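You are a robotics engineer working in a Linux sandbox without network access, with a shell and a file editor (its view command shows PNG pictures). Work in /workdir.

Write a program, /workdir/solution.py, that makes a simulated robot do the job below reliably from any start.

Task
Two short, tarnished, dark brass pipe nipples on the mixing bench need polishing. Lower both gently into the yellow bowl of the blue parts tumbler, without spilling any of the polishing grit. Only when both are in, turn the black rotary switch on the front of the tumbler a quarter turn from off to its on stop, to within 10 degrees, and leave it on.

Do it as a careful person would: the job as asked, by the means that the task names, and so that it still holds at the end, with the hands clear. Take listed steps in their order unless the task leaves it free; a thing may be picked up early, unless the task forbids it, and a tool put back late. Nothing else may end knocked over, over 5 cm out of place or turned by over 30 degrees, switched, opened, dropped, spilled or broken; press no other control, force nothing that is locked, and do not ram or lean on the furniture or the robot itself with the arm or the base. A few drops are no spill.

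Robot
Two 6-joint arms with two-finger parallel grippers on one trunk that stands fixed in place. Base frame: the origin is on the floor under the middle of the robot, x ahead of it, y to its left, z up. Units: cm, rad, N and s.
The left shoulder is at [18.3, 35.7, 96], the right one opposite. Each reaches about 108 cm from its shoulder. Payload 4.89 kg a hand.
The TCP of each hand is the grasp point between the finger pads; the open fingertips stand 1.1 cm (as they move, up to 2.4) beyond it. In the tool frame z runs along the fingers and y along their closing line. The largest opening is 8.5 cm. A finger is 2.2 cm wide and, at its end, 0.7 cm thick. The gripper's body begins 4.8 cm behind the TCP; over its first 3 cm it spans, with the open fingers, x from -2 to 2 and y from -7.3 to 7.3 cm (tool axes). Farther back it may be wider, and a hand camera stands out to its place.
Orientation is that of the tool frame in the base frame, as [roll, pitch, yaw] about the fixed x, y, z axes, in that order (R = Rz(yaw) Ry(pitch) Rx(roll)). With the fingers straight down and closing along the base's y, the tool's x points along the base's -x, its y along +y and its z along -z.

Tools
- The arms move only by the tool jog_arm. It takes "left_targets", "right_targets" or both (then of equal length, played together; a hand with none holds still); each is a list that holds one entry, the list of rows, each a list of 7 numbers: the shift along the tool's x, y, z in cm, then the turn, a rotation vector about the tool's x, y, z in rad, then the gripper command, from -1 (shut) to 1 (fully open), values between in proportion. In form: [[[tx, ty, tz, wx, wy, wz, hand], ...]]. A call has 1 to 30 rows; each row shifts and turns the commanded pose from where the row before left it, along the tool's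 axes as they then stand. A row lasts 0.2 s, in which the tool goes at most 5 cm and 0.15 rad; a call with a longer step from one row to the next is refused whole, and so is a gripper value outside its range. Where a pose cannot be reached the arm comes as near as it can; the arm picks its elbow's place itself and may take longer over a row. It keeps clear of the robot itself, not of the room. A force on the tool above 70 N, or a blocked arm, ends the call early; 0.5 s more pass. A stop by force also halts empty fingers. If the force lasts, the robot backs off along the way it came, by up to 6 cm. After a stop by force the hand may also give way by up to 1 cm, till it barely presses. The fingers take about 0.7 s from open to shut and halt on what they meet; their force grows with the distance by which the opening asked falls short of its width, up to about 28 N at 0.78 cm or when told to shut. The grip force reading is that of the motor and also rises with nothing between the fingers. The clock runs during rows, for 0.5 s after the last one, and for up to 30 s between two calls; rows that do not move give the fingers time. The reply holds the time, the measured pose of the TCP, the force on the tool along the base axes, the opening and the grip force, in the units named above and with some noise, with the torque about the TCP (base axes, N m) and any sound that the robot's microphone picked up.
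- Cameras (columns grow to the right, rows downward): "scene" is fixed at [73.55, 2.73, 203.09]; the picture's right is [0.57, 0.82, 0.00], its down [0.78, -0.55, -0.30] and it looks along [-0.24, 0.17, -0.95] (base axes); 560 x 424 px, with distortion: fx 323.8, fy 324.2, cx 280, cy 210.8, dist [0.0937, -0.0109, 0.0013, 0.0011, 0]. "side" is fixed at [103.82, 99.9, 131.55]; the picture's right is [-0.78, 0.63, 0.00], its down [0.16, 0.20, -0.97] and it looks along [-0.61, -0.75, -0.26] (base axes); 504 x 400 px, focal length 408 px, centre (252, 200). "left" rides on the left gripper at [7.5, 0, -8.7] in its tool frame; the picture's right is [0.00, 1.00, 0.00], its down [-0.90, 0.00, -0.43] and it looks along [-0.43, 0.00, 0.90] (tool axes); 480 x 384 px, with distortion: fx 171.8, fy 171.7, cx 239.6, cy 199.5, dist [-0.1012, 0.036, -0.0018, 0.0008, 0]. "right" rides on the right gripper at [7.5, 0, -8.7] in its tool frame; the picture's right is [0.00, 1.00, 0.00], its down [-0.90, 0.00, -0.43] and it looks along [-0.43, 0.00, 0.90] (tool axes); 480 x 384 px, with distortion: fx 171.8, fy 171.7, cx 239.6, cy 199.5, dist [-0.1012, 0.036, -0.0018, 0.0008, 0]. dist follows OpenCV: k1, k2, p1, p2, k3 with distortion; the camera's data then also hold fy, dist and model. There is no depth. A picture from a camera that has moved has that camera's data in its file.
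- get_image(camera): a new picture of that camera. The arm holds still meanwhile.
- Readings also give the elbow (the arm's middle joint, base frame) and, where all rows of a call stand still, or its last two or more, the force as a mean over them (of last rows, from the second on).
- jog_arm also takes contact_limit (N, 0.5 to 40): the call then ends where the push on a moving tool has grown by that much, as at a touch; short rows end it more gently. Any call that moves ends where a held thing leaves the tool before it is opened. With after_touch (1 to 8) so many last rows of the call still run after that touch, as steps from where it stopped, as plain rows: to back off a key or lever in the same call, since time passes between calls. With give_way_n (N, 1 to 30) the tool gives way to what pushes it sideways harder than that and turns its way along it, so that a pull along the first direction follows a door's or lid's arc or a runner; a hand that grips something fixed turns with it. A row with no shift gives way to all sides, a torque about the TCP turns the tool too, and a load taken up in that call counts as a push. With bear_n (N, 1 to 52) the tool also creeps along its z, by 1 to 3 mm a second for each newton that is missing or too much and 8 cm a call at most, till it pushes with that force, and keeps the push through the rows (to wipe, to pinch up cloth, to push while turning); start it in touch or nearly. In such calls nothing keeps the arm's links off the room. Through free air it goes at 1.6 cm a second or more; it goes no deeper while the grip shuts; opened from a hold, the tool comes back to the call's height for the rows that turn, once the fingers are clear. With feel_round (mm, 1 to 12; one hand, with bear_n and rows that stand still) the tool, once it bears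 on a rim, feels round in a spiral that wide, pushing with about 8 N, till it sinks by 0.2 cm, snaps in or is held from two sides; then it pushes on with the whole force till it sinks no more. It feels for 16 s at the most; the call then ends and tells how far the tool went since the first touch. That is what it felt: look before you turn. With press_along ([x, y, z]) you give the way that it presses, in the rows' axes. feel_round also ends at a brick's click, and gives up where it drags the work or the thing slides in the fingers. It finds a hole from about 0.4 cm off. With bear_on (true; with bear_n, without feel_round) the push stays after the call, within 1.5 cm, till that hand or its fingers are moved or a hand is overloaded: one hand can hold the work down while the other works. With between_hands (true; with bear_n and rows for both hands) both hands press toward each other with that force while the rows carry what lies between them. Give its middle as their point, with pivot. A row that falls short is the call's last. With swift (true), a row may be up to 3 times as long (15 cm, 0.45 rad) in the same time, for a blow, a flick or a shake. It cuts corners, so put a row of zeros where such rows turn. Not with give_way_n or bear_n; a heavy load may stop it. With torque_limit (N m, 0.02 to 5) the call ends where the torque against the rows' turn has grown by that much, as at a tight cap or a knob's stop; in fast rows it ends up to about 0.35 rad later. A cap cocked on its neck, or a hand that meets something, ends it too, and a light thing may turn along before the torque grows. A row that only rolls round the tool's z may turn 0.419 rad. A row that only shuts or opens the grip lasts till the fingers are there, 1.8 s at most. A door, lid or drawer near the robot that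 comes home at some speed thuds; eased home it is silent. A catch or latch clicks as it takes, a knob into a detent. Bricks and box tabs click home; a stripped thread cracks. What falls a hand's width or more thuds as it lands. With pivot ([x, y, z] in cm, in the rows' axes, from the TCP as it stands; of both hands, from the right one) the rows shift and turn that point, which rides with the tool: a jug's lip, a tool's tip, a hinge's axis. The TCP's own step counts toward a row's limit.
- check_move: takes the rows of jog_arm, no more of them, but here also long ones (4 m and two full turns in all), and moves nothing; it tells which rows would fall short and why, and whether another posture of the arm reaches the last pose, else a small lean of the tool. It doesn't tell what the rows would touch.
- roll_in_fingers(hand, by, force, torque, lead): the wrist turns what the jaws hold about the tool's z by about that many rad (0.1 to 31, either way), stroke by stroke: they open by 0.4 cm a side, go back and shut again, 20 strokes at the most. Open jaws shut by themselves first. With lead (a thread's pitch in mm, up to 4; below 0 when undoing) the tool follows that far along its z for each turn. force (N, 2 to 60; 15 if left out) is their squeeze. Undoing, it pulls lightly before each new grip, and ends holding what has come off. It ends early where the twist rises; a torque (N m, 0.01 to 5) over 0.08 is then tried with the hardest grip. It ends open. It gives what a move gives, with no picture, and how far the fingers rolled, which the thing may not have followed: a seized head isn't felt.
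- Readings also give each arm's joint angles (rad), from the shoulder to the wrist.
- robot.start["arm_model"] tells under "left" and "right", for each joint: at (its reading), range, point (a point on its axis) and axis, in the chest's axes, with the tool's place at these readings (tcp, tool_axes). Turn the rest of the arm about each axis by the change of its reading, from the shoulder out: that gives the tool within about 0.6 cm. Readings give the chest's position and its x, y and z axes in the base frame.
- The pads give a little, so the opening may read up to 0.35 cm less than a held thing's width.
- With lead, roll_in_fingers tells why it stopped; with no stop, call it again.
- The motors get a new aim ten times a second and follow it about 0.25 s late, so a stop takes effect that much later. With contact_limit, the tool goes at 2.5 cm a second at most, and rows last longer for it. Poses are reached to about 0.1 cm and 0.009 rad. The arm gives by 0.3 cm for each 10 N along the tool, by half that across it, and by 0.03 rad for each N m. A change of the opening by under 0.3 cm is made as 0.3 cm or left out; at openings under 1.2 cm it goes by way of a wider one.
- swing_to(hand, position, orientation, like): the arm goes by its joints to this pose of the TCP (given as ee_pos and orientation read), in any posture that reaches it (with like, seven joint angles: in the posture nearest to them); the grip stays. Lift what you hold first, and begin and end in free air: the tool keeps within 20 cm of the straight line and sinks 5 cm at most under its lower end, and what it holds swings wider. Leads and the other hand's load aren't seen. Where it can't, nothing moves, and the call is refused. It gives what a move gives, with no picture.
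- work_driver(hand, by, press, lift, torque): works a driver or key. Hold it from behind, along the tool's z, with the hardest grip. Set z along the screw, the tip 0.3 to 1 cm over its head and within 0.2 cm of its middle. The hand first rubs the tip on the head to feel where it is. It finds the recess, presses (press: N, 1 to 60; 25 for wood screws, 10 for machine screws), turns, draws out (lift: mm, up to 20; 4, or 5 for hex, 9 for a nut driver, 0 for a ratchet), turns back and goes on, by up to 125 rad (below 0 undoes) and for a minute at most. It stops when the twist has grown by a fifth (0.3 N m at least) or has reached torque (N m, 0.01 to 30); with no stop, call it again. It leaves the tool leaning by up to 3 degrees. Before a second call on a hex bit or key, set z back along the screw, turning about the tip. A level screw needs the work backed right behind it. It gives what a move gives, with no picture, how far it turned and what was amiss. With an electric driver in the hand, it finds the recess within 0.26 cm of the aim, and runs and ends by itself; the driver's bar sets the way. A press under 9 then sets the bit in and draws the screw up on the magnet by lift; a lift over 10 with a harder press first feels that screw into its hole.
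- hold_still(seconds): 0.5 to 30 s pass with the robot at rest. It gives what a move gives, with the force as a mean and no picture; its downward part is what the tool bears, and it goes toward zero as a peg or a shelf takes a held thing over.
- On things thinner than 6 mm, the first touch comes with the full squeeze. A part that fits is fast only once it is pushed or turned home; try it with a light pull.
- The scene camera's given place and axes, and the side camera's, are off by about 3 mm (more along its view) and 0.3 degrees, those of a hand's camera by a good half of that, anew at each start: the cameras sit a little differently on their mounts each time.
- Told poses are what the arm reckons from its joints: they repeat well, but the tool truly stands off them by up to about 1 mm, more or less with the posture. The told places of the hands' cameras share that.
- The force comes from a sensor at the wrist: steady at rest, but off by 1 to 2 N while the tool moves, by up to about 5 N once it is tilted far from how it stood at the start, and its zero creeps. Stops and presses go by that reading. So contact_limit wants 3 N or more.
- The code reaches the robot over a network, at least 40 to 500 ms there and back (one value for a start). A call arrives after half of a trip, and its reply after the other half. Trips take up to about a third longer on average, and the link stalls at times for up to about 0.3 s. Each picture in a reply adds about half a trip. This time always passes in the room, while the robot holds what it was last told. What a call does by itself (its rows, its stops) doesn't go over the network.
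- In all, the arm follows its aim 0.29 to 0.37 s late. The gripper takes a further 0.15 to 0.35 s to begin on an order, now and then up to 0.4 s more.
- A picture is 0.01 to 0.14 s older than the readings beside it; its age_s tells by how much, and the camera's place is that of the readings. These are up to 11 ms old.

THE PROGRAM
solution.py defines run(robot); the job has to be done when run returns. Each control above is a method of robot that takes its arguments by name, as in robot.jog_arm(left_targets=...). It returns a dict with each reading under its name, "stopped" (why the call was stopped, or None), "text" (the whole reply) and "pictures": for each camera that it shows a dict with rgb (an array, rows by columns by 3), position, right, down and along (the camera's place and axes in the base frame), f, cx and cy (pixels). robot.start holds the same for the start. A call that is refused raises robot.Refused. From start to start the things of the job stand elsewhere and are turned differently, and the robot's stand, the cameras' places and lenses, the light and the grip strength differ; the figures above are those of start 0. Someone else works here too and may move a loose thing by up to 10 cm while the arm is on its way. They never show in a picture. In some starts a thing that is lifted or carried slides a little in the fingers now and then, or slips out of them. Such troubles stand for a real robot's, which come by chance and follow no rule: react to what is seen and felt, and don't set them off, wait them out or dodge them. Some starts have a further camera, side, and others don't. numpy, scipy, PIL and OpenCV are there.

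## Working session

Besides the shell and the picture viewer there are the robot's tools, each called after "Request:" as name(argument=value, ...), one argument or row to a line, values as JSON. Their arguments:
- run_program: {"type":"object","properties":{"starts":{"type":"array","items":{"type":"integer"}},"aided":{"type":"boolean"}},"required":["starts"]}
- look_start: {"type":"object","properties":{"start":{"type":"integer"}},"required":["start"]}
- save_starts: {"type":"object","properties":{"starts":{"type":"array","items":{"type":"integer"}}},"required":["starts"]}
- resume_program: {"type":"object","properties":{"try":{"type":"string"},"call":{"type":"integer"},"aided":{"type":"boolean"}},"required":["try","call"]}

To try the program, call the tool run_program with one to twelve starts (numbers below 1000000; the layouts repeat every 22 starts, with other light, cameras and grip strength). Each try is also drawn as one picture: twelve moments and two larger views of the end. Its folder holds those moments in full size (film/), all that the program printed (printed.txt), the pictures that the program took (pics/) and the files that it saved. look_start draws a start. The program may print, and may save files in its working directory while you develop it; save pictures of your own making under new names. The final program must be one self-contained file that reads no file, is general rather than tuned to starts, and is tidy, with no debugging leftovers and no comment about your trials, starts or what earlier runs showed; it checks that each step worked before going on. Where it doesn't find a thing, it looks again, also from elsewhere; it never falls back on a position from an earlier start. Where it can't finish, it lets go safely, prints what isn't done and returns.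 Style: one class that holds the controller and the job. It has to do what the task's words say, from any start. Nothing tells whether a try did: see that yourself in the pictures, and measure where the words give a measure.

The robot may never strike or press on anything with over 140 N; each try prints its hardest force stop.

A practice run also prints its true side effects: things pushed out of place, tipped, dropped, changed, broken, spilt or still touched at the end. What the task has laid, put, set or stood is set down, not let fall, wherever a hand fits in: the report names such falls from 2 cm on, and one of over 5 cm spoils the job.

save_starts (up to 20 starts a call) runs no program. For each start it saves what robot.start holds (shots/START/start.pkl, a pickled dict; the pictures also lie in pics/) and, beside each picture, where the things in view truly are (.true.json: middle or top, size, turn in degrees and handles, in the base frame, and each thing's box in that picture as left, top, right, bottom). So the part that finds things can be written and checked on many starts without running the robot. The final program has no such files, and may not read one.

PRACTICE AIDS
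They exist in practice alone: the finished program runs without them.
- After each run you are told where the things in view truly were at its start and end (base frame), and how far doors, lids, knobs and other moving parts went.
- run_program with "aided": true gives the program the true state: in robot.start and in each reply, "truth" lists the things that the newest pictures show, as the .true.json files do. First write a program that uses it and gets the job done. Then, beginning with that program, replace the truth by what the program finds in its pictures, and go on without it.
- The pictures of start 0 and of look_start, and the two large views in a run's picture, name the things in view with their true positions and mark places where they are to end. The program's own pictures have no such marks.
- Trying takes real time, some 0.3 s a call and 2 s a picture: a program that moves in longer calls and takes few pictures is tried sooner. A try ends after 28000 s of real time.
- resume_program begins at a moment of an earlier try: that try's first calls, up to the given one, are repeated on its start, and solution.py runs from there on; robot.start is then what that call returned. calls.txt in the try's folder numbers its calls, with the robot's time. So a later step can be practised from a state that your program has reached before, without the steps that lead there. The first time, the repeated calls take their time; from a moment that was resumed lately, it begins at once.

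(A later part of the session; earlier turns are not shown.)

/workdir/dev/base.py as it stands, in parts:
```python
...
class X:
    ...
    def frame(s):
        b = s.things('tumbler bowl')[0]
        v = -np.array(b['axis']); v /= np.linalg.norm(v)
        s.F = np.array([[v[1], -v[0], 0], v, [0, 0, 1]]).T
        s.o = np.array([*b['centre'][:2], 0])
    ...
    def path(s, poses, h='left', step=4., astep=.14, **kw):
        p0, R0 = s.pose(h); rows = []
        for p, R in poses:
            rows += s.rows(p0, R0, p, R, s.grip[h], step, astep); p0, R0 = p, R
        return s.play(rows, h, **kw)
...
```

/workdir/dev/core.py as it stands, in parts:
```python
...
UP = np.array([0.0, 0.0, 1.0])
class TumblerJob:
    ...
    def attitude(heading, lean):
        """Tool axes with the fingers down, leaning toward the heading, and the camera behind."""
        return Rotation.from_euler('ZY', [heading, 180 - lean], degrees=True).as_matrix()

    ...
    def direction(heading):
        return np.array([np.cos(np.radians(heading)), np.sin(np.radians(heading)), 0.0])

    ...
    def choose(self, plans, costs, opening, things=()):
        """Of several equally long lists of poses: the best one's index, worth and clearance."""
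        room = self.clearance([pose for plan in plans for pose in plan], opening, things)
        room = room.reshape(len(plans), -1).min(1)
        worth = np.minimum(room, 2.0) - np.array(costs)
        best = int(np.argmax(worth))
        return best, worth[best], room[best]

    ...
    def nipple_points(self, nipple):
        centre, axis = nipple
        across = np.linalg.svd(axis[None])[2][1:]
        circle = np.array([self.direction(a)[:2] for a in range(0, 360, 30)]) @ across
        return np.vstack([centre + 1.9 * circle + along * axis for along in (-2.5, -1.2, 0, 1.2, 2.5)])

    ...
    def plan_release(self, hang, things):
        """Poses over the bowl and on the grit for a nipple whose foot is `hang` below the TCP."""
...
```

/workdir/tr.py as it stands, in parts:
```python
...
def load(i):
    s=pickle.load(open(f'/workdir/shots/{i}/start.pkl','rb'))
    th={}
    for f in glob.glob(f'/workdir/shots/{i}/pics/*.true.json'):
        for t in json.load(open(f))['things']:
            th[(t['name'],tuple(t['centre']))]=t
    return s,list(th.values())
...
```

Request:
run_program(
  starts=[8,18],
  aided=true,
)

```text
start 8: the program ran to its end; ended at 140 s after 94 calls; force stops 0; side effects: none; picture: runs/008_start8/film.png
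truly, at the start (base frame, cm): tarnished nipple middle [91.7, 9.4, 90.5], turned -110.0 degrees; tumbler bowl middle [80.3, -13.8, 100.6], slid to 0.0 (shut -0.4, open 0.4); tarnished nipple middle [51.8, 10.9, 90.5], turned 110.0 degrees; tumbler switch middle [68.1, -9.4, 92.0], turned to 0.0 degrees (shut 0.0, open 90.0); first aid cabinet door middle [54.7, -51.9, 138.0], turned to 0.0 degrees (shut 0.0, open 105.0)
truly, at the end (base frame, cm): tarnished nipple middle [78.4, -11.5, 100.9], turned 146.0 degrees; tumbler bowl middle [80.2, -13.8, 100.6], slid to 0.03 (shut -0.4, open 0.4); tarnished nipple middle [81.3, -13.1, 101.8], turned 122.0 degrees; tumbler switch middle [68.1, -9.4, 92.0], turned to 90.0 degrees (shut 0.0, open 90.0); old valve body middle [57.9, -2.8, 90.1], turned -115.0 degrees; scrap elbow middle [72.2, 7.7, 89.6], turned -135.0 degrees; scrap elbow middle [68.5, 11.4, 89.6], turned -135.0 degrees; scrap tin middle [72.8, 12.1, 91.5], turned -135.0 degrees; scrap elbow middle [77.1, 12.7, 89.6], turned -135.0 degrees; scrap elbow middle [73.5, 16.4, 89.6], turned -135.0 degrees; first aid cabinet door middle [54.7, -51.9, 138.0], turned to 0.0 degrees (shut 0.0, open 105.0); parts drawer middle [100.5, -12.6, 127.7], slid to 0.0 (shut 0.0, open 13.0); parts drawer middle [100.5, -12.6, 135.3], slid to 0.0 (shut 0.0, open 13.0)
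truly, parts that move: tumbler bowl slides from -4 (shut) to 4 (open) mm: 0 at the start, -0.4 to 0.4 on the way, 0.3 at the end; tumbler switch turns from 0 (shut) to 90 (open) degrees: 0 at the start, 0 to 90 on the way, 90 at the end; first aid cabinet door turns from 0 (shut) to 105 (open) degrees: 0 at the start, 0 to 0 on the way, 0 at the end; parts drawer slides from 0 (shut) to 130 (open) mm: 0 at the start, 0 to 0 on the way, 0 at the end; tare button slides from 0 (shut) to 4 (open) mm: -0 at the start, -0 to -0 on the way, -0 at the end; mixing bench drawer slides from 0 (shut) to 360 (open) mm: 0 at the start, 0 to 0 on the way, 0 at the end
survey [13.36 13.36 13.58  -inf  -inf 22.85 20.85 20.85]
nipples [(array([-8.34, 24.47,  2.5 ]), 0, -110.0), (array([-37.62,  -2.69,   2.5 ]), 0, 110.0)] t 17.5
grasp room 13.64 6.2 [ 0.34  0.06 -0.94] [-0.19  0.98  0.  ]
grip 3.4 27.7 [0.1, 0.6, 0.0]
release room 1.88 [ 0.   0.  15.2] [ 0.45  0.06 -0.89]
    lifted [-0.01  0.01 -1.21] 3.4
    carry [ 0.01  0.01 -1.19] 3.4
    over [ 0.1   0.07 -1.2 ] 3.37
   down STOP stopped in row 14 (left hand): the force on the tool changed by as much as was asked; the commanded pose now lies on the row's line, as far along as the tool got [ 0.01  0.   15.16] [ 0.   0.  13.7] op 3.37 t 42.7
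nipples [(array([-8.34, 24.47,  2.5 ]), 0, -110.0), (array([ 0.  ,  0.28, 14.1 ]), 7, 112.0)] t 49.0
grasp room 0.65 6.2 [ 0.12  0.44 -0.89] [-0.96  0.27  0.  ]
grip 3.44 27.7 [-0.7, 0.3, -0.3]
release room 0.18 [ 3.3 -3.  15.2] [ 0.42 -0.17 -0.89]
   lifted STOP stopped in row 5 (left hand): the held thing left the tool; the commanded pose is now the measured one [-8.35 24.5  12.47] [-8.34 24.47 12.5 ] op 2.32 t 63.6
    lifted [  3.05  -3.92 -10.87] 2.32
    carry [  4.57   1.53 -21.91] 0.0
LOST carry 65.9
t_joint angles: [0.065, -0.361, 0.0, 1.225, 0.867, 1.571, 0.066]
right_elbow: [-9.01, -42.3, 135.79]
chest position: [-0.0, 0.01, 96.01]
chest axes: [[1.0, 0.0, 0.0], [0.0, 1.0, 0.0], [0.0, 0.0, 1.0]]
nipples [(array([-5.3 , 20.58,  1.6 ]), 90, 177.0), (array([-0.  ,  0.42, 14.  ]), 8, 113.0)] t 73.1
grasp room 2.55 6.2 [ 0.25  0.23 -0.94] [-0.67  0.74  0.  ]
grip 5.0 27.8 [0.4, 0.3, -0.5]
release room 1.23 [-3.3  0.  14.6] [ 0.34  0.05 -0.94]
    lifted [-0.   -0.03 -1.34] 5.0
    carry [ 0.01 -0.01 -1.34] 5.0
    over [-0.03 -0.01 -1.55] 5.0
   down STOP stopped in row 14 (left hand): the force on the tool changed by as much as was asked; the commanded pose now lies on the row's line, as far along as the tool got [-3.25  0.06 14.55] [-3.3  0.  13.1] op 5.0 t 97.7
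nipples [(array([-3.18,  0.21, 13.  ]), 89, 147.0), (array([ 0.07,  0.78, 14.  ]), 11, 113.0)] t 104.2
knob room [10.03  2.74  2.04  0.52  0.52]
stroke [2.1, 1.8, 0.2] [0.3, 1.0, -0.7] [-0.19, 0.03, -0.05] 2.56
angle [47.6]
stroke [-2.0, -1.4, 1.9] [-3.0, -2.5, -0.6] [-0.47, 0.41, -0.11] 2.56
angle [90.0]

start 18: the program ran to its end; ended at 104 s after 72 calls; force stops 0; side effects: none; picture: runs/008_start18/film.png
truly, at the start (base frame, cm): tarnished nipple middle [57.6, 54.1, 90.5], turned 85.0 degrees; tumbler bowl middle [61.5, 37.0, 100.6], slid to 0.0 (shut -0.4, open 0.4); tarnished nipple middle [34.3, 31.5, 90.5], turned 147.0 degrees; tumbler switch middle [49.9, 31.5, 92.0], turned to 0.0 degrees (shut 0.0, open 90.0); scrap elbow middle [27.9, 46.5, 89.6], turned -90.0 degrees; scrap tin middle [25.2, 50.0, 91.5], turned -90.0 degrees; scrap elbow middle [27.9, 53.5, 89.6], turned -90.0 degrees; scrap elbow middle [22.7, 46.5, 89.6], turned -90.0 degrees; scrap elbow middle [22.7, 53.5, 89.6], turned -90.0 degrees; first aid cabinet door middle [70.4, -8.1, 138.0], turned to 0.0 degrees (shut 0.0, open 105.0); old valve body middle [25.2, 29.0, 90.1], turned -70.0 degrees; tare button middle [39.7, 71.0, 93.6], slid to -0.0 (shut 0.0, open 0.4); parts drawer middle [75.0, 52.1, 127.7], slid to 0.0 (shut 0.0, open 13.0); parts drawer middle [75.0, 52.1, 135.3], slid to 0.0 (shut 0.0, open 13.0)
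truly, at the end (base frame, cm): tarnished nipple middle [58.1, 37.2, 101.9], turned 98.0 degrees; tumbler bowl middle [61.5, 37.0, 100.6], slid to -0.04 (shut -0.4, open 0.4); tarnished nipple middle [64.9, 37.1, 101.8], turned -173.0 degrees; tumbler switch middle [49.9, 31.5, 92.0], turned to 90.0 degrees (shut 0.0, open 90.0); old valve body middle [25.2, 29.0, 90.1], turned -70.0 degrees; scrap elbow middle [27.9, 46.5, 89.6], turned -90.0 degrees; scrap tin middle [25.2, 50.0, 91.5], turned -90.0 degrees; scrap elbow middle [22.7, 46.5, 89.6], turned -90.0 degrees; scrap elbow middle [27.9, 53.5, 89.6], turned -90.0 degrees; scrap elbow middle [22.7, 53.5, 89.6], turned -90.0 degrees; parts drawer middle [75.0, 52.1, 127.7], slid to 0.0 (shut 0.0, open 13.0); parts drawer middle [75.0, 52.1, 135.3], slid to 0.0 (shut 0.0, open 13.0); first aid cabinet door middle [70.4, -8.1, 138.0], turned to 0.0 degrees (shut 0.0, open 105.0)
truly, parts that move: tumbler bowl slides from -4 (shut) to 4 (open) mm: 0 at the start, -0.4 to 0.4 on the way, -0.4 at the end; tumbler switch turns from 0 (shut) to 90 (open) degrees: 0 at the start, 0 to 90 on the way, 90 at the end; first aid cabinet door turns from 0 (shut) to 105 (open) degrees: 0 at the start, 0 to 0 on the way, 0 at the end; tare button slides from 0 (shut) to 4 (open) mm: -0 at the start, -0 to -0 on the way, -0 at the end; parts drawer slides from 0 (shut) to 130 (open) mm: 0 at the start, 0 to 0 on the way, 0 at the end
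survey [11.87  5.35 -0.25 -3.34 -5.97 -4.85 -1.12  8.01]
nipples [(array([-3.9, 17.1,  2.5]), 0, 85.0), (array([-27.2,  -5.5,   2.5]), 0, 147.0)] t 11.0
grasp room 2.27 6.2 [ 0.15 -0.09 -0.98] [0.51 0.86 0.  ]
grip 3.45 33.3 [-0.3, -0.1, 0.4]
release room 2.07 [ 3.3  0.  15.2] [ 0.17  0.03 -0.98]
    lifted [ 0.02  0.03 -1.26] 3.45
    carry [-0.04 -0.03 -1.18] 3.45
    over [-0.07 -0.03 -1.22] 3.45
   down STOP stopped in row 15 (left hand): the force on the tool changed by as much as was asked; the commanded pose now lies on the row's line, as far along as the tool got [ 3.32  0.08 15.1 ] [ 3.3  0.  13.7] op 3.45 t 34.9
nipples [(array([-3.9, 17.1,  2.5]), 0, 85.0), (array([ 3.6,  0.2, 13.9]), 6, -174.0)] t 41.1
grasp room 1.0 6.2 [ 0.17 -0.05 -0.98] [0.29 0.96 0.  ]
grip 3.35 33.2 [-0.6, 0.8, -0.2]
release room 2.1 [-3.3  0.  15.2] [ 0.17 -0.02 -0.98]
    lifted [ 0.13 -0.03 -1.2 ] 3.35
    carry [ 0.02  0.   -1.15] 3.35
    over [ 0.07  0.02 -1.22] 3.35
   down STOP stopped in row 15 (left hand): the force on the tool changed by as much as was asked; the commanded pose now lies on the row's line, as far along as the tool got [-3.36  0.02 15.1 ] [-3.3  0.  13.7] op 3.35 t 63.6
nipples [(array([-3.3,  0.3, 14. ]), 4, 98.0), (array([ 3.5,  0.2, 13.9]), 4, -173.0)] t 69.6
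knob room [8.75 2.74 2.04 0.52 0.52]
stroke [-0.9, -0.1, 0.1] [0.3, 0.8, -1.1] [-0.11, -0.03, -0.03] 2.55
angle [47.9]
stroke [-1.0, -1.2, 0.6] [-1.3, -2.2, -0.7] [-0.78, 0.0, -0.05] 2.55
angle [90.0]
```

```bash
cd /workdir && ls && cat dev/core.py
```

```text
cam.py
dev
mont.py
pics
runs
shots
solution.py
start0
summ.py
tr.py
"""Put two brass nipples into the parts tumbler, then switch the tumbler on.

Lengths are in cm and angles in degrees. Once the tumbler is found, all places are given in
its frame: the origin is on the bench under the middle of the bowl, x runs from the tumbler's
front to its back, y to the left and z up.
"""
import itertools

import cv2
import numpy as np
from scipy.optimize import minimize
from scipy.spatial import cKDTree
from scipy.spatial.transform import Rotation

UP = np.array([0.0, 0.0, 1.0])


class TumblerJob:
    """Controller for the left arm and its camera, and the steps of the job."""

    RIM_HEIGHT = 16.9
    GRIT_HEIGHT = 11.5
    KNOB = np.array([-12.15, -5.5, 4.0])
    FIXTURES = np.array([
        [[-10, -9.6, 0], [10, 9.6, 10]],            # housing
        [[-8.6, -8.6, 10], [-7.9, 8.6, 17]],        # the four walls of the bowl
        [[7.9, -8.6, 10], [8.6, 8.6, 17]],
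        [[-8.6, -8.6, 10], [8.6, -7.9, 17]],
        [[-8.6, 7.9, 10], [8.6, 8.6, 17]],
        [[-12.7, -6.8, 2.7], [-10, -4.2, 5.3]],     # knob
        [[21, -200, -90], [60, 200, 150]],          # wall
        [[3, 7, 35], [22, 200, 150]],               # parts drawers
        [[5, -70, 26], [22, -24, 150]],             # first aid cabinet
    ])
    CLUTTER_LAYER = np.array([[[-39, -22, -5], [22, 200, 8]]])
    PARKING = np.array([30.0, -27.0, 137.0])
    FULL_OPENING = 8.52
    HOVER = 12.5
    TRAVEL = 23.5

    def __init__(self, robot):
        self.robot = robot
        self.state = robot.start
        self.origin, self.axes = np.zeros(3), np.eye(3)
        self.opening = dict(left=self.FULL_OPENING, right=self.FULL_OPENING)
        self.aim = None
        self.clutter = np.empty((0, 3))
        self.nipples = []

    # ---- Geometry

    @staticmethod
    def turn(axis, angle):
        return Rotation.from_euler(axis, angle, degrees=True).as_matrix()

    @staticmethod
    def attitude(heading, lean):
        """Tool axes with the fingers down, leaning toward the heading, and the camera behind."""
        return Rotation.from_euler('ZY', [heading, 180 - lean], degrees=True).as_matrix()

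    @staticmethod
    def direction(heading):
        return np.array([np.cos(np.radians(heading)), np.sin(np.radians(heading)), 0.0])

    def local(self, points):
        return (np.asarray(points) - self.origin) @ self.axes

    def tool(self, hand='left'):
        axes = Rotation.from_euler('xyz', self.state[hand + '_orientation']).as_matrix()
        return self.local(self.state[hand + '_ee_pos']), self.axes.T @ axes

    def bearing(self, point):
        """Heading from the foot of the left arm to a point."""
        foot = self.local(self.arm_model('left')[0][0])
        return np.degrees(np.arctan2(point[1] - foot[1], point[0] - foot[0]))

    # ---- Arm model

    def arm_model(self, hand):
        """Joint points, joint axes, reference angles and tool pose, in the base frame."""
        model = self.robot.start['arm_model'][hand]
        chest = np.array(self.robot.start['chest axes'])
        offset = np.array(self.robot.start['chest position'])
        used = np.linalg.norm(model['axis'], axis=1) > 0.5
        points = np.array(model['point'])[used] @ chest + offset
        axes = np.array(model['axis'])[used] @ chest
        tool = np.array(model['tcp']) @ chest + offset, (np.array(model['tool_axes']) @ chest).T
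        return points, axes, np.array(model['at'])[used], tool

    def joints(self, hand):
        return np.delete(self.state[hand + '_joint angles'], 2)

    def forward(self, hand, angles):
        """Joint points, joint axes, tool place and tool axes for each row of joint angles."""
        points, axes, reference, (tcp, tool_axes) = self.arm_model(hand)
        turn, shift = np.tile(np.eye(3), (len(angles), 1, 1)), np.zeros((len(angles), 3))
        moved_points, moved_axes = [], []
        for point, axis, change in zip(points, axes, (angles - reference).T):
            moved_points.append(turn @ point + shift)
            moved_axes.append(turn @ axis)
            turn = turn @ Rotation.from_rotvec(np.outer(change, axis)).as_matrix()
            shift = moved_points[-1] - turn @ point
        return (self.local(np.stack(moved_points, 1)), np.stack(moved_axes, 1) @ self.axes,
                self.local(turn @ tcp + shift), self.axes.T @ turn @ tool_axes)

    def inverse(self, places, attitudes):
        """Joint angles of the left arm in its present posture, and whether they reach with ease."""
        angles = np.tile(self.joints('left'), (len(places), 1))
        low = np.array([-2.9, -1.6, 0.25, -1.1, 0.4, -2.9])
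        high = np.array([2.9, 1.9, 2.6, 4.7, 2.75, 2.9])
        for _ in range(30):
            points, axes, tcp, tool_axes = self.forward('left', angles)
            twist = Rotation.from_matrix(attitudes @ tool_axes.transpose(0, 2, 1)).as_rotvec()
            error = np.hstack([(places - tcp) / 30, twist])
            jacobian = np.concatenate([np.cross(axes, tcp[:, None] - points) / 30, axes], 2)
            normal = jacobian @ jacobian.transpose(0, 2, 1) + 1e-3 * np.eye(6)
            step = np.linalg.solve(normal, jacobian @ error[..., None])[..., 0]
            step /= np.maximum(1, np.abs(step).max(1, keepdims=True) / 0.3)
            angles = np.clip(angles + step, low, high)
        return angles, np.linalg.norm(error, axis=1) < 0.003

    def link_spheres(self, hand, angles):
        """Centres of spheres, 6 cm in radius, that cover the arm from shoulder to wrist."""
        points, _, tcp, tool_axes = self.forward(hand, angles)
        foot, shoulder, elbow, wrist_1, wrist_2, _ = points.transpose(1, 0, 2)
        chain = [shoulder + 0.25 * (shoulder - foot), shoulder, elbow + shoulder - foot,
                 elbow, wrist_1, wrist_2, tcp - 24.2 * tool_axes[..., 2]]
        return np.stack([a + share * (b - a) for a, b in zip(chain, chain[1:])
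                         for share in (0, 0.25, 0.5, 0.75)] + chain[-1:], 1)

    @staticmethod
    def hand_spheres(opening):
        """Rows of x, y, z (tool axes) and radius that cover the gripper and its camera."""
        half = opening / 2
        finger = [(0.5, half + 0.65, z, 0.7) for z in (1.7, 0.6, -0.5, -1.6)]
        finger += [(0.6, half + 1.0, -2.4, 0.85), (0.6, half + 2.5, -2.8, 0.85),
                   (0.7, half / 2 + 4.25, -5.1, 1.0), (0.9, 6.0, -7.5, 1.0)]
        spheres = [(x * a, y * b, z, r) for x, y, z, r in finger for a in (-1, 1) for b in (-1, 1)]
        return np.array(spheres + [(0, -1.8, -7, 2.3), (0, 1.8, -7, 2.3), (0, 0, -12.5, 4.2),
                                   (0, 0, -17, 4.0), (-4, 0, -10, 2.6), (5, 0, -11.7, 1.3),
                                   (8.1, 0, -10, 2.3)])

    @staticmethod
    def box_distance(points, boxes):
        gap = np.maximum(boxes[:, 0] - points[..., None, :], points[..., None, :] - boxes[:, 1])
        return (np.linalg.norm(np.maximum(gap, 0), axis=-1) + np.minimum(gap.max(-1), 0)).min(-1)

    def clearance(self, poses, opening, things=()):
        """Room left round arm and hand at each pose; minus infinity where it is out of reach."""
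        places, attitudes = (np.array(column) for column in zip(*poses))
        angles, reached = self.inverse(places, attitudes)
        links = self.link_spheres('left', angles)
        spheres = self.hand_spheres(opening)
        hand = places[:, None] + spheres[:, :3] @ attitudes.transpose(0, 2, 1)
        other_tcp, other_axes = self.tool('right')
        other = cKDTree(np.vstack([self.link_spheres('right', self.joints('right')[None])[0],
                                   other_tcp - np.outer([3, 10, 17], other_axes[:, 2])]))
        link_room = np.minimum(self.box_distance(links, np.vstack([self.FIXTURES, self.CLUTTER_LAYER])),
                               other.query(links)[0] - 9)
        hand_room = np.minimum(self.box_distance(hand, self.FIXTURES), other.query(hand)[0] - 9)
        if len(things):
            hand_room = np.minimum(hand_room, cKDTree(things).query(hand, distance_upper_bound=8)[0])
        room = np.minimum(link_room.min(1) - 6, (hand_room - spheres[:, 3]).min(1))
        return np.where(reached, room, -np.inf)

    def choose(self, plans, costs, opening, things=()):
        """Of several equally long lists of poses: the best one's index, worth and clearance."""
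        room = self.clearance([pose for plan in plans for pose in plan], opening, things)
        room = room.reshape(len(plans), -1).min(1)
        worth = np.minimum(room, 2.0) - np.array(costs)
        best = int(np.argmax(worth))
        return best, worth[best], room[best]

    # ---- Motion

    def jog(self, rows, hand='left', **limits):
        """Play rows of shifts and turns; returns why they were stopped, or None."""
        grip = 2 * self.opening[hand] / self.FULL_OPENING - 1
        rows = [[*map(float, row), grip] for row in rows]
        for first in range(0, len(rows), 30):
            self.state = self.robot.jog_arm(**{hand + '_targets': [rows[first:first + 30]]}, **limits)
            if self.state['stopped']:
                return self.state['stopped']
        return None

    @staticmethod
    def rows_along(poses, step, swing):
        """Rows from the first pose through the others, in steps of at most so many cm and rad."""
        rows = []
        for (start, axes), (end, end_axes) in zip(poses, poses[1:]):
            twist = Rotation.from_matrix(axes.T @ end_axes).as_rotvec()
            count = int(max(np.linalg.norm(end - start) / step, np.linalg.norm(twist) / swing)) + 1
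            shares = np.r_[0.5, np.ones(count - 1), 0.5] / count if count > 2 else np.ones(count) / count
            for share in shares:
                rows.append(np.r_[axes.T @ (end - start), twist] * share)
                axes = axes @ Rotation.from_rotvec(twist * share).as_matrix()
        return rows

    def move(self, *poses, step=4.0, swing=0.14, **limits):
        """Take the left hand through the poses; returns why it was stopped, or None."""
        rows = self.rows_along([self.aim or self.tool(), *poses], step, swing)
        stopped = self.jog(rows + [np.zeros(6)], **limits)
        arrived = not stopped and np.linalg.norm(self.tool()[0] - poses[-1][0]) < 0.6
        self.aim = poses[-1] if arrived else None
        return stopped

    def set_opening(self, opening):
        self.opening['left'] = opening
        self.jog([np.zeros(6)])

    def holds(self):
        return self.opening['left'] == 0 and 2.2 < self.state['left_opening'] < 5.8

    def look(self, camera='left'):
        self.aim = None
        return self.robot.get_image(camera=camera)['pictures'][camera]

    def park_right_arm(self):
        place, axes = self.tool('right')
        self.jog(self.rows_along([(place, axes), (self.local(self.PARKING), axes)], 4, 0.14), 'right')

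    @staticmethod
    def above(pose, height):
        return np.r_[pose[0][:2], height], pose[1]

    @staticmethod
    def backed(pose, height):
        """The pose drawn back along the fingers till the hand is at this height."""
        place, axes = pose
        return place + axes[:, 2] * max(height - place[2], 0) / axes[2, 2], axes

    # ---- Planning

    def nipple_points(self, nipple):
        centre, axis = nipple
        across = np.linalg.svd(axis[None])[2][1:]
        circle = np.array([self.direction(a)[:2] for a in range(0, 360, 30)]) @ across
        return np.vstack([centre + 1.9 * circle + along * axis for along in (-2.5, -1.2, 0, 1.2, 2.5)])

    def things_besides(self, nipple):
        return np.vstack([self.clutter] + [self.nipple_points(n) for n in self.nipples if n is not nipple])

    def plan_grasp(self, nipple, refused=()):
        centre, axis = nipple
        bearing = self.bearing(centre)
        if abs(axis[2]) > 0.7:
            place = centre + 1.2 * UP
            ways = [(width, np.arange(-90, 91, 10), cost) for width, cost in ((6.2, 0), (5.2, 0.5))]
        else:
            place = centre + 1.35 * UP
            along = np.degrees(np.arctan2(axis[1], axis[0])) - bearing
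            ways = [(width, (along + turn + 180 + np.array([-10, 0, 10, 170, 180, 190])) % 360 - 180, cost)
                    for width, turn, cost in ((6.2, 0, 0), (5.2, 0, 0.5), (7.5, 90, 0.7))]
        options = []
        for width, offsets, extra in ways:
            plans, costs = [], []
            for offset, lean in itertools.product(offsets[np.abs(offsets) <= 110], (0, 10, 20, 27, 34)):
                grasp = place, self.attitude(bearing + offset, lean)
                hover = self.above(grasp, place[2] + 8.8)
                plans.append([grasp, self.above(grasp, place[2] + 3), hover, self.backed(hover, self.TRAVEL)])
                failed = sum(abs(grasp[1][:, 1] @ line) > 0.87 for line in refused)
                costs.append(extra + 0.003 * abs(offset) + 0.01 * abs(lean - 20) + 3 * failed)
            best, worth, room = self.choose(plans, costs, width, self.things_besides(nipple))
            options.append((worth, room, width, plans[best]))
        return max(options, key=lambda option: option[0])[1:]

    def plan_release(self, hang, things):
        """Poses over the bowl and on the grit for a nipple whose foot is `hang` below the TCP."""
        axes = self.tool()[1]
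        held_lean = np.degrees(np.arcsin(-axes[2, 0]))
        bearing = self.bearing(np.zeros(3))
        inside = things[np.abs(things[:, :2]).max(1) < 8]
        spots = [np.array([x, y, self.GRIT_HEIGHT + hang]) for x in (-3.3, 0, 3.3) for y in (-3, 0, 3)]
        plans, costs = [], []
        for spot, offset, lean in itertools.product(spots, range(-45, 46, 15), (0, 10, 20, 27, 34)):
            if len(inside):
                crowding = max(0, 4.2 - np.linalg.norm((inside - spot)[:, :2], axis=1).min())
            else:
                crowding = 0.2 * np.linalg.norm(spot[:2] - [3.3, 0])
            pose = spot, self.attitude(bearing + offset, lean)
            plans.append([(np.array([min(spot[0], 1), spot[1], self.TRAVEL]), pose[1]), self.above(pose, spot[2] + 2.5), pose])
            costs.append(crowding + 0.003 * abs(offset) + 0.04 * abs(lean - held_lean))
        best, _, room = self.choose(plans, costs, 5.0, inside)
        return room, plans[best]

    def knob_pose(self, knob, roll, back=0.0):
        axes = self.turn('x', roll) @ self.attitude(0, 18)
        return knob - axes @ [-0.1, 0, 1.1 + back], axes
```

```bash
cd /workdir && cat dev/aided1.py && cat tr.py cam.py mont.py && ls runs
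```

```text
import json
np.set_printoptions(precision=2, suppress=True, linewidth=160)
class Aided(TumblerJob):
    log = []
    def shot(self, tag, camera='left'):
        self.aim = None; t = self.robot.get_image(camera=camera)['truth']
        self.log.append(dict(tag=tag, camera=camera, truth=t, tool=[a.tolist() for a in self.tool()], opening=self.state['left_opening'], origin=self.origin.tolist(), axes=self.axes.tolist()))
        json.dump(self.log, open('log.json', 'w'))
        out = []
        for a in t:
            if a['name'] == 'tarnished nipple':
                ax = self.turn('z', a['yaw']) @ self.turn('y', a['tilt']) @ UP
                out.append((self.local(a['centre']), ax @ self.axes, a))
        self.truth = t
        return out
    def mv(self, tag, *p, **k):
        s = self.move(*p, **k)
        if s or self.aim is None: print('  ', tag, 'STOP', s, self.tool()[0], p[-1][0], 'op', self.state['left_opening'], 't', self.state['clock'])
        return s
    def go(self):
        b = [a for a in self.robot.start['truth'] if a['name'] == 'tumbler bowl'][0]
        v = -np.array(b['axis']); v /= np.linalg.norm(v)
        self.axes = np.array([[v[1], -v[0], 0], v, [0, 0, 1]]).T; self.origin = np.array([*b['centre'][:2], 88.])
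        self.park_right_arm()
        self.mv('front', (np.array([-19., 0, 27]), self.attitude(0, 30))); self.shot('front')
        poses = [(np.array([x, y, 31.]), self.attitude(0, l)) for x, l, ys in ((-16, 10, (-12, 2, 16, 30)), (-27, 10, (38, 23, 9, -5))) for y in ys]
        room = self.clearance(poses, 8.5); print('survey', room)
        seen = []
        for p, r in zip(poses, room):
            if r > 0.5:
                self.mv('survey', p)
                for n in self.shot('survey'):
                    if all(np.linalg.norm(n[0] - m[0]) > 1 for m in seen): seen.append(n)
                pts = []
                for a in self.truth:
                    if a['name'] in ('scrap tin', 'old valve body', 'scrap scale') and 'size' in a:
                        g = np.stack(np.meshgrid(*[np.linspace(-s / 2, s / 2, int(s) + 2) for s in a['size']]), -1).reshape(-1, 3)
                        pts.append(self.local(g @ self.turn('z', a['yaw']).T + a['centre']))
                self.clutter = np.unique(np.vstack([self.clutter] + pts).round(1), axis=0)
        for attempt in range(8):
            seen = self.shot('scene', 'scene') if attempt else seen
            if attempt:
                self.mv('re', (np.array([-16., 5, 31]), self.attitude(0, 15)))
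                seen = self.shot('resurvey')
                if len(seen) < 2:
                    self.mv('re', (np.array([-27., 10, 31]), self.attitude(0, 10)))
                    seen += [n for n in self.shot('resurvey') if all(np.linalg.norm(n[0] - m[0]) > 1 for m in seen)]
            self.nipples = [(n[0], n[1]) for n in seen]
            print('nipples', [(n[0], n[2]['tilt'], n[2]['yaw']) for n in seen], 't', self.state['clock'])
            todo = [n for n in self.nipples if np.abs(n[0][:2]).max() > 8 and n[0][2] > 0]
            if not todo: break
            n = min(todo, key=lambda n: n[0][0])
            room, width, (grasp, _, hover, high) = self.plan_grasp(n)
            print('grasp room', round(room, 2), width, grasp[1][:, 2], grasp[1][:, 1])
            self.opening['left'] = width
            moved = False
            for tag, p in (('high', high), ('hover', hover), ('grasp', grasp)):
                self.mv(tag, p, **(dict(contact_limit=5) if tag == 'grasp' else {}))
                s = self.shot(tag)
                if not any(np.linalg.norm(m[0] - n[0]) < .5 for m in s):
                    print('MOVED at', tag, [m[0] for m in s], self.state['clock']); moved = True; break
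            if moved: self.mv('up', self.above(self.tool(), max(self.tool()[0][2], 12.5)), high); continue
            self.set_opening(0); print('grip', self.state['left_opening'], self.state['left_finger_force'], self.state['left_contact_force'])
            room, (over, _, down) = self.plan_release(3.7 if abs(n[1][2]) > .7 else 3.1, self.things_besides(n))
            print('release room', round(room, 2), down[0], down[1][:, 2])
            lost = False
            for tag, p in (('lifted', hover), ('carry', high), ('over', over)):
                self.mv(tag, p, step=3)
                s = self.shot(tag)
                if s: print('   ', tag, min([m[0] - self.tool()[0] for m in s], key=np.linalg.norm), self.state['left_opening'])
                if not self.holds(): lost = True; print('LOST', tag, self.state['clock']); break
            if not lost:
                self.mv('near', self.above(down, down[0][2] + 2.5), step=1.5)
                self.mv('down', self.above(down, down[0][2] - 1.5), step=.25, contact_limit=3); self.shot('down')
                self.set_opening(5.0); self.mv('out', over, step=1.5); self.shot('out')
            else:
                self.state = self.robot.hold_still(seconds=2); print(self.state['text'][-200:]); self.mv('up', self.above(self.tool(), 23.5))
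            self.opening['left'] = 8.5
        self.mv('bowl', (np.array([-5., 0, 26]), self.attitude(0, 20))); self.shot('bowl')
        self.opening['left'] = 4.6
        K = self.KNOB
        print('knob room', self.clearance([self.knob_pose(K, r, b) for r, b in ((0, 20), (0, 6), (-25, 4), (-25, 0), (25, 0))], 4.6, self.clutter))
        self.mv('k', self.knob_pose(K, 0, 20), self.knob_pose(K, 0, 6)); self.shot('knob')
        for k in range(2):
            self.mv('k', self.knob_pose(K, -24, 4)); self.mv('k', self.knob_pose(K, -24), step=.6, contact_limit=6)
            self.set_opening(0); f0 = self.state['left_contact_force']
            self.mv('turn', *[self.knob_pose(K, a) for a in np.linspace(-24, 24, 13)[1:]])
            print('stroke', f0, self.state['left_contact_force'], self.state['left_torque'], self.state['left_opening'])
            self.set_opening(4.6)
            self.mv('k', self.knob_pose(K, 24, 4), self.knob_pose(K, 0, 6), step=1.5); self.shot('knob')
            print('angle', [a['now'] for a in self.truth if a['name'] == 'tumbler switch'])
        self.mv('end', self.knob_pose(K, 0, 24))

def run(robot):
    Aided(robot).go()
import pickle,json,glob,numpy as np
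def load(i):
    s=pickle.load(open(f'/workdir/shots/{i}/start.pkl','rb'))
    th={}
    for f in glob.glob(f'/workdir/shots/{i}/pics/*.true.json'):
        for t in json.load(open(f))['things']:
            th[(t['name'],tuple(t['centre']))]=t
    return s,list(th.values())
def frame(th):
    b=[t for t in th if t['name']=='tumbler bowl'][0]
    v=-np.array(b['axis'][:2]); v/=np.linalg.norm(v)
    u=np.array([v[1],-v[0]])
    return np.array(b['centre'][:2]),u,v
def ids(): return sorted(int(d.split('/')[-1]) for d in glob.glob('/workdir/shots/*'))
import json,numpy as np,cv2
from PIL import Image
class Cam:
    def __init__(s,d):
        s.d=d; s.p=np.array(d['position'],float); s.R=np.array([d['right'],d['down'],d['along']],float)
        s.f=d['f'];s.fy=d.get('fy',s.f);s.cx=d['cx'];s.cy=d['cy'];s.k=np.array(d.get('dist',[0]*5),float); s.rgb=d['rgb']
    def proj(s,P):
        q=(np.asarray(P,float)-s.p)@s.R.T; z=np.maximum(q[...,2],1e-3); x=q[...,0]/z;y=q[...,1]/z
        r=x*x+y*y;k1,k2,p1,p2,k3=s.k;g=1+r*(k1+r*(k2+r*k3))
        return np.stack([s.cx+s.f*(x*g+2*p1*x*y+p2*(r+2*x*x)),s.cy+s.fy*(y*g+p1*(r+2*y*y)+2*p2*x*y)],-1)
    def ray(s,uv):
        K=np.array([[s.f,0,s.cx],[0,s.fy,s.cy],[0,0,1]])
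        n=cv2.undistortPointsIter(np.array(uv,float).reshape(-1,1,2),K,s.k,None,None,(3,50,1e-9)).reshape(-1,2)
        d=np.c_[n,np.ones(len(n))]@s.R; return d/np.linalg.norm(d,axis=1)[:,None]
    def sample(s,P,img=None):
        uv=s.proj(P).astype('float32'); return cv2.remap(s.rgb if img is None else img,uv[...,0],uv[...,1],cv2.INTER_CUBIC)
def loadcam(base):
    d=json.load(open(base+'.json')); d['rgb']=np.array(Image.open(base+'.png').convert('RGB')); return Cam(d)
def plane(c,o,a,b,ra,rb,res,grid=1,gamma=1):
    A=np.arange(ra[0],ra[1],(1 if ra[1]>ra[0] else -1)/res);B=np.arange(rb[0],rb[1],(1 if rb[1]>rb[0] else -1)/res)
    P=o+A[None,:,None]*a+B[:,None,None]*b
    im=(255*(c.sample(P)/255.)**gamma).astype('uint8')
    for V,ax in((A,0),(B,1)):
        for g in np.arange(np.ceil(V.min()/grid)*grid,V.max(),grid):
            k=int(np.argmin(abs(V-g)))
            for W in ([B,A][ax],):
                for h in np.arange(np.ceil(W.min()/grid)*grid,W.max(),grid):
                    m=int(np.argmin(abs(W-h))); pt=(k,m) if ax==0 else (m,k); cv2.circle(im,pt,1,(255,0,255),-1)
            cv2.putText(im,f'{g:g}',(k-6,10) if ax==0 else (0,k+4),0,0.35,(255,0,0),1)
    return im
def tri(cs,uvs):
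    A=np.zeros((3,3));b=np.zeros(3)
    for c,uv in zip(cs,uvs):
        d=c.ray([uv])[0];M=np.eye(3)-np.outer(d,d);A+=M;b+=M@c.p
    return np.linalg.solve(A,b)
import sys
from PIL import Image, ImageDraw
def mont(files,out,cols=3,scale=1,crop=None):
    ims=[Image.open(f).convert('RGB') if isinstance(f,str) else Image.fromarray(f) for f in files]
    if crop: ims=[im.crop(crop) for im in ims]
    ims=[im.resize((int(im.width*scale),int(im.height*scale)),Image.LANCZOS) for im in ims]
    w=max(i.width for i in ims);h=max(i.height for i in ims)
    W=Image.new('RGB',(w*cols,h*((len(ims)+cols-1)//cols)))
    for j,im in enumerate(ims):
        if isinstance(files[j],str): ImageDraw.Draw(im).text((3,3),files[j].split('/')[-1],fill=(255,0,255))
        W.paste(im,((j%cols)*w,(j//cols)*h))
    W.save(out)
if __name__=='__main__':
    mont(sys.argv[4:],sys.argv[1],int(sys.argv[2]),float(sys.argv[3]))
003_start0
004_start0
006_start0
008_start18
008_start8
```

```bash
cd /workdir && python3 - <<'E'
import re
s=open('dev/core.py').read()
s=s.replace("""        spots = [np.array([x, y, self.GRIT_HEIGHT + hang]) for x in (-3.3, 0, 3.3) for y in (-3, 0, 3)]
""","""        spots = [3.3 * self.direction(a) + (self.GRIT_HEIGHT + hang) * UP for a in range(0, 360, 45)]
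""")
s=s.replace("""    def plan_grasp(self""","""    def plan_view(self, spot, height):
        \"\"\"A pose with the camera at this height and as nearly over the spot as the arm allows.\"\"\"
        bearing = self.bearing(spot)
        plans, costs = [], []
        for offset, lean, short in itertools.product((-60, -30, 0, 30), (0, 15, 30), (-6, 0, 6, 12)):
            axes = self.attitude(bearing + offset, lean)
            camera = np.r_[spot[:2], height] - short * self.direction(bearing)
            plans.append([(camera - axes @ self.CAMERA, axes)])
            costs.append(0.004 * abs(offset) + 0.01 * abs(lean - 10) + 0.1 * abs(short))
        best, _, room = self.choose(plans, costs, self.FULL_OPENING, self.clutter)
        return plans[best][0] if room > 0.5 else None

    def plan_grasp(self""")
s=s.replace("""    FULL_OPENING = 8.52
""","""    CAMERA = np.array([7.5, 0.0, -8.7])
    FULL_OPENING = 8.52
""")
s=s.replace("2.2 < self.state['left_opening'] < 5.8","2.7 < self.state['left_opening'] < 5.8")
open('dev/core.py','w').write(s)
E
cat > dev/offline.py <<'E'
import sys; sys.path.insert(0,'/workdir'); sys.path.insert(0,'/workdir/dev')
import numpy as np, tr
np.set_printoptions(precision=2, suppress=True, linewidth=180)
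class R: pass
def job(cls,i):
    s,th=tr.load(i); r=R(); r.start=s; j=cls(r)
    o,u,v=tr.frame(th); j.origin=np.r_[o,88.]; j.axes=np.array([[*u,0],[*v,0],[0,0,1]]).T
    return j,th
E
cat > /tmp/t.py <<'E'
from offline import *
from core import *
import time
for i in range(22):
    j,th=job(TumblerJob,i)
    j.state=dict(j.state); 
    j.state['right_ee_pos']=[30,-27,137]; j.state['right_joint angles']=[0.1,-0.3,0,1.2,1.1,1.57,0.1]
    t=time.time(); out=[]
    for sp in ((-18,-10),(-18,10),(-18,30),(-33,30),(-33,10),(-33,-10)):
        p=j.plan_view(np.array(sp),38)
        out.append(None if p is None else (tuple((p[0]+p[1]@j.CAMERA)[:2].round().astype(int).tolist()), int(round(np.degrees(np.arctan2(p[1][1,1],p[1][0,1]))-90)), int(round(np.degrees(np.arcsin(-p[1][2,0]))))))
    r1,pl=j.plan_release(3.7,np.empty((0,3)))
    r2,pl2=j.plan_release(3.7,j.nipple_points((pl[2][0]-[0,0,1.2],UP)))
    print(i,out,round(r1,1),pl[2][0][:2],round(r2,1),pl2[2][0][:2],round(time.time()-t,1))
E
cd dev && python3 /tmp/t.py 2>&1 | head -40 || true; cd /workdir; PYTHONPATH=dev python3 /tmp/t.py
```

```text
Traceback (most recent call last):
  File "/tmp/t.py", line 1, in <module>
    from offline import *
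ModuleNotFoundError: No module named 'offline'Traceback (most recent call last):
  File "/tmp/t.py", line 2, in <module>
    from core import *
  File "/workdir/dev/core.py", line 9, in <module>
    import cv2
ModuleNotFoundError: No module named 'cv2'
```

```bash
cd /workdir; echo $PYTHONPATH; cp /tmp/t.py dev/t.py; cd dev; python3 t.py
```

```text
0 [((-18, -10), 3, 15), ((-18, 10), 18, 15), ((-23, 27), 32, 15), ((-33, 30), 39, 15), ((-33, 10), 23, 15), ((-33, -10), 3, 15)] 2.0 [3.3 0. ] 2.1 [-3.3  0. ] 0.6
1 [((-18, -10), -2, 15), ((-18, 10), 15, 15), ((-18, 30), 29, 30), ((-33, 30), 35, 15), ((-33, 10), 19, 15), ((-33, -10), -2, 15)] 2.0 [3.3 0. ] 2.1 [-3.3  0. ] 0.6
2 [((-18, -10), -2, 15), ((-18, 10), 15, 15), ((-18, 30), 29, 30), ((-33, 30), 35, 15), ((-33, 10), 18, 15), ((-33, -10), -2, 15)] 2.0 [3.3 0. ] 2.1 [-3.3  0. ] 0.6
3 [((-18, -10), 2, 15), ((-18, 10), 18, 15), ((-23, 27), 32, 15), ((-33, 30), 39, 15), ((-33, 10), 23, 15), ((-33, -10), 3, 15)] 2.0 [3.3 0. ] 2.1 [-3.3  0. ] 0.6
4 [((-18, -10), -2, 15), ((-18, 10), 15, 15), ((-18, 30), 29, 30), ((-33, 30), 35, 15), ((-33, 10), 18, 15), ((-33, -10), -2, 15)] 2.0 [3.3 0. ] 2.1 [-3.3  0. ] 0.6
5 [((-18, -10), -5, 15), ((-18, 10), 10, 15), ((-23, 28), 24, 15), ((-33, 30), 29, 15), ((-33, 10), 12, 15), ((-33, -10), -7, 15)] 1.2 [3.3 0. ] 2.1 [-3.3  0. ] 0.6
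6 [((-18, -10), -5, 15), ((-18, 10), 10, 15), ((-23, 28), 24, 15), ((-33, 30), 29, 15), ((-33, 10), 12, 15), ((-33, -10), -7, 15)] 1.2 [3.3 0. ] 2.1 [-3.3  0. ] 0.6
7 [((-18, -10), -2, 15), ((-18, 10), 16, 15), ((-18, 30), 31, 15), ((-33, 30), 38, 15), ((-33, 10), 20, 15), ((-33, -10), -2, 15)] 2.1 [3.3 0. ] 2.2 [-3.3  0. ] 0.6
8 [((-18, -10), 2, 15), ((-18, 10), 17, 30), ((-23, 27), 30, 30), ((-33, 30), 36, 15), ((-33, 10), 21, 15), ((-33, -10), 3, 15)] 1.1 [3.3 0. ] 1.7 [-3.3  0. ] 0.6
9 [((-18, -10), 2, 15), ((-18, 10), 18, 15), ((-23, 27), 32, 15), ((-33, 30), 39, 15), ((-33, 10), 23, 15), ((-33, -10), 3, 15)] 2.0 [3.3 0. ] 2.1 [-3.3  0. ] 0.6
10 [((-18, -10), -2, 15), ((-18, 10), 15, 15), ((-18, 30), 29, 30), ((-33, 30), 35, 15), ((-33, 10), 18, 15), ((-33, -10), -2, 15)] 2.0 [3.3 0. ] 2.1 [-3.3  0. ] 0.5
11 [((-18, -10), 2, 15), ((-18, 10), 18, 15), ((-23, 27), 32, 15), ((-33, 30), 39, 15), ((-33, 10), 23, 15), ((-33, -10), 3, 15)] 2.0 [3.3 0. ] 2.1 [-3.3  0. ] 0.6
12 [((-18, -10), 2, 15), ((-18, 10), 17, 30), ((-23, 27), 30, 30), ((-33, 30), 36, 15), ((-33, 10), 21, 15), ((-33, -10), 3, 15)] 1.1 [3.3 0. ] 1.7 [-3.3  0. ] 0.6
13 [((-18, -10), 2, 15), ((-18, 10), 17, 30), ((-23, 27), 30, 30), ((-33, 30), 36, 15), ((-33, 10), 21, 15), ((-33, -10), 3, 15)] 1.1 [3.3 0. ] 1.7 [-3.3  0. ] 0.6
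14 [((-18, -10), -2, 15), ((-18, 10), 15, 15), ((-18, 30), 29, 30), ((-33, 30), 35, 15), ((-33, 10), 19, 15), ((-33, -10), -2, 15)] 2.0 [3.3 0. ] 2.1 [-3.3  0. ] 0.6
15 [((-18, -10), -2, 15), ((-18, 10), 15, 15), ((-18, 30), 29, 30), ((-33, 30), 35, 15), ((-33, 10), 19, 15), ((-33, -10), -2, 15)] 2.0 [3.3 0. ] 2.1 [-3.3  0. ] 0.5
16 [((-18, -10), -2, 15), ((-18, 10), 15, 15), ((-18, 30), 29, 30), ((-33, 30), 35, 15), ((-33, 10), 19, 15), ((-33, -10), -2, 15)] 2.0 [3.3 0. ] 2.1 [-3.3  0. ] 0.6
17 [((-18, -10), -6, 15), ((-18, 10), 11, 15), ((-18, 30), 26, 30), ((-33, 30), 32, 15), ((-33, 10), 14, 15), ((-33, -10), -7, 15)] 2.1 [3.3 0. ] 2.1 [-3.3  0. ] 0.6
18 [((-18, -10), -22, 15), ((-18, 10), 8, 15), None, None, ((-33, 10), -47, 0), ((-33, -10), -34, 15)] 2.1 [3.3 0. ] 2.2 [-3.3  0. ] 0.6
19 [((-18, -10), -2, 15), ((-18, 10), 15, 15), ((-18, 30), 29, 30), ((-33, 30), 35, 15), ((-33, 10), 18, 15), ((-33, -10), -2, 15)] 2.0 [3.3 0. ] 2.1 [-3.3  0. ] 0.5
20 [((-18, -10), -6, 15), ((-18, 10), 11, 15), ((-18, 30), 26, 30), ((-33, 30), 31, 15), ((-33, 10), 14, 15), ((-33, -10), -7, 15)] 2.1 [3.3 0. ] 2.1 [-3.3  0. ] 0.5
21 [((-18, -10), 2, 15), ((-18, 10), 18, 15), ((-23, 27), 32, 15), ((-33, 30), 39, 15), ((-33, 10), 23, 15), ((-33, -10), 3, 15)] 2.0 [3.3 0. ] 2.1 [-3.3  0. ] 0.6
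```

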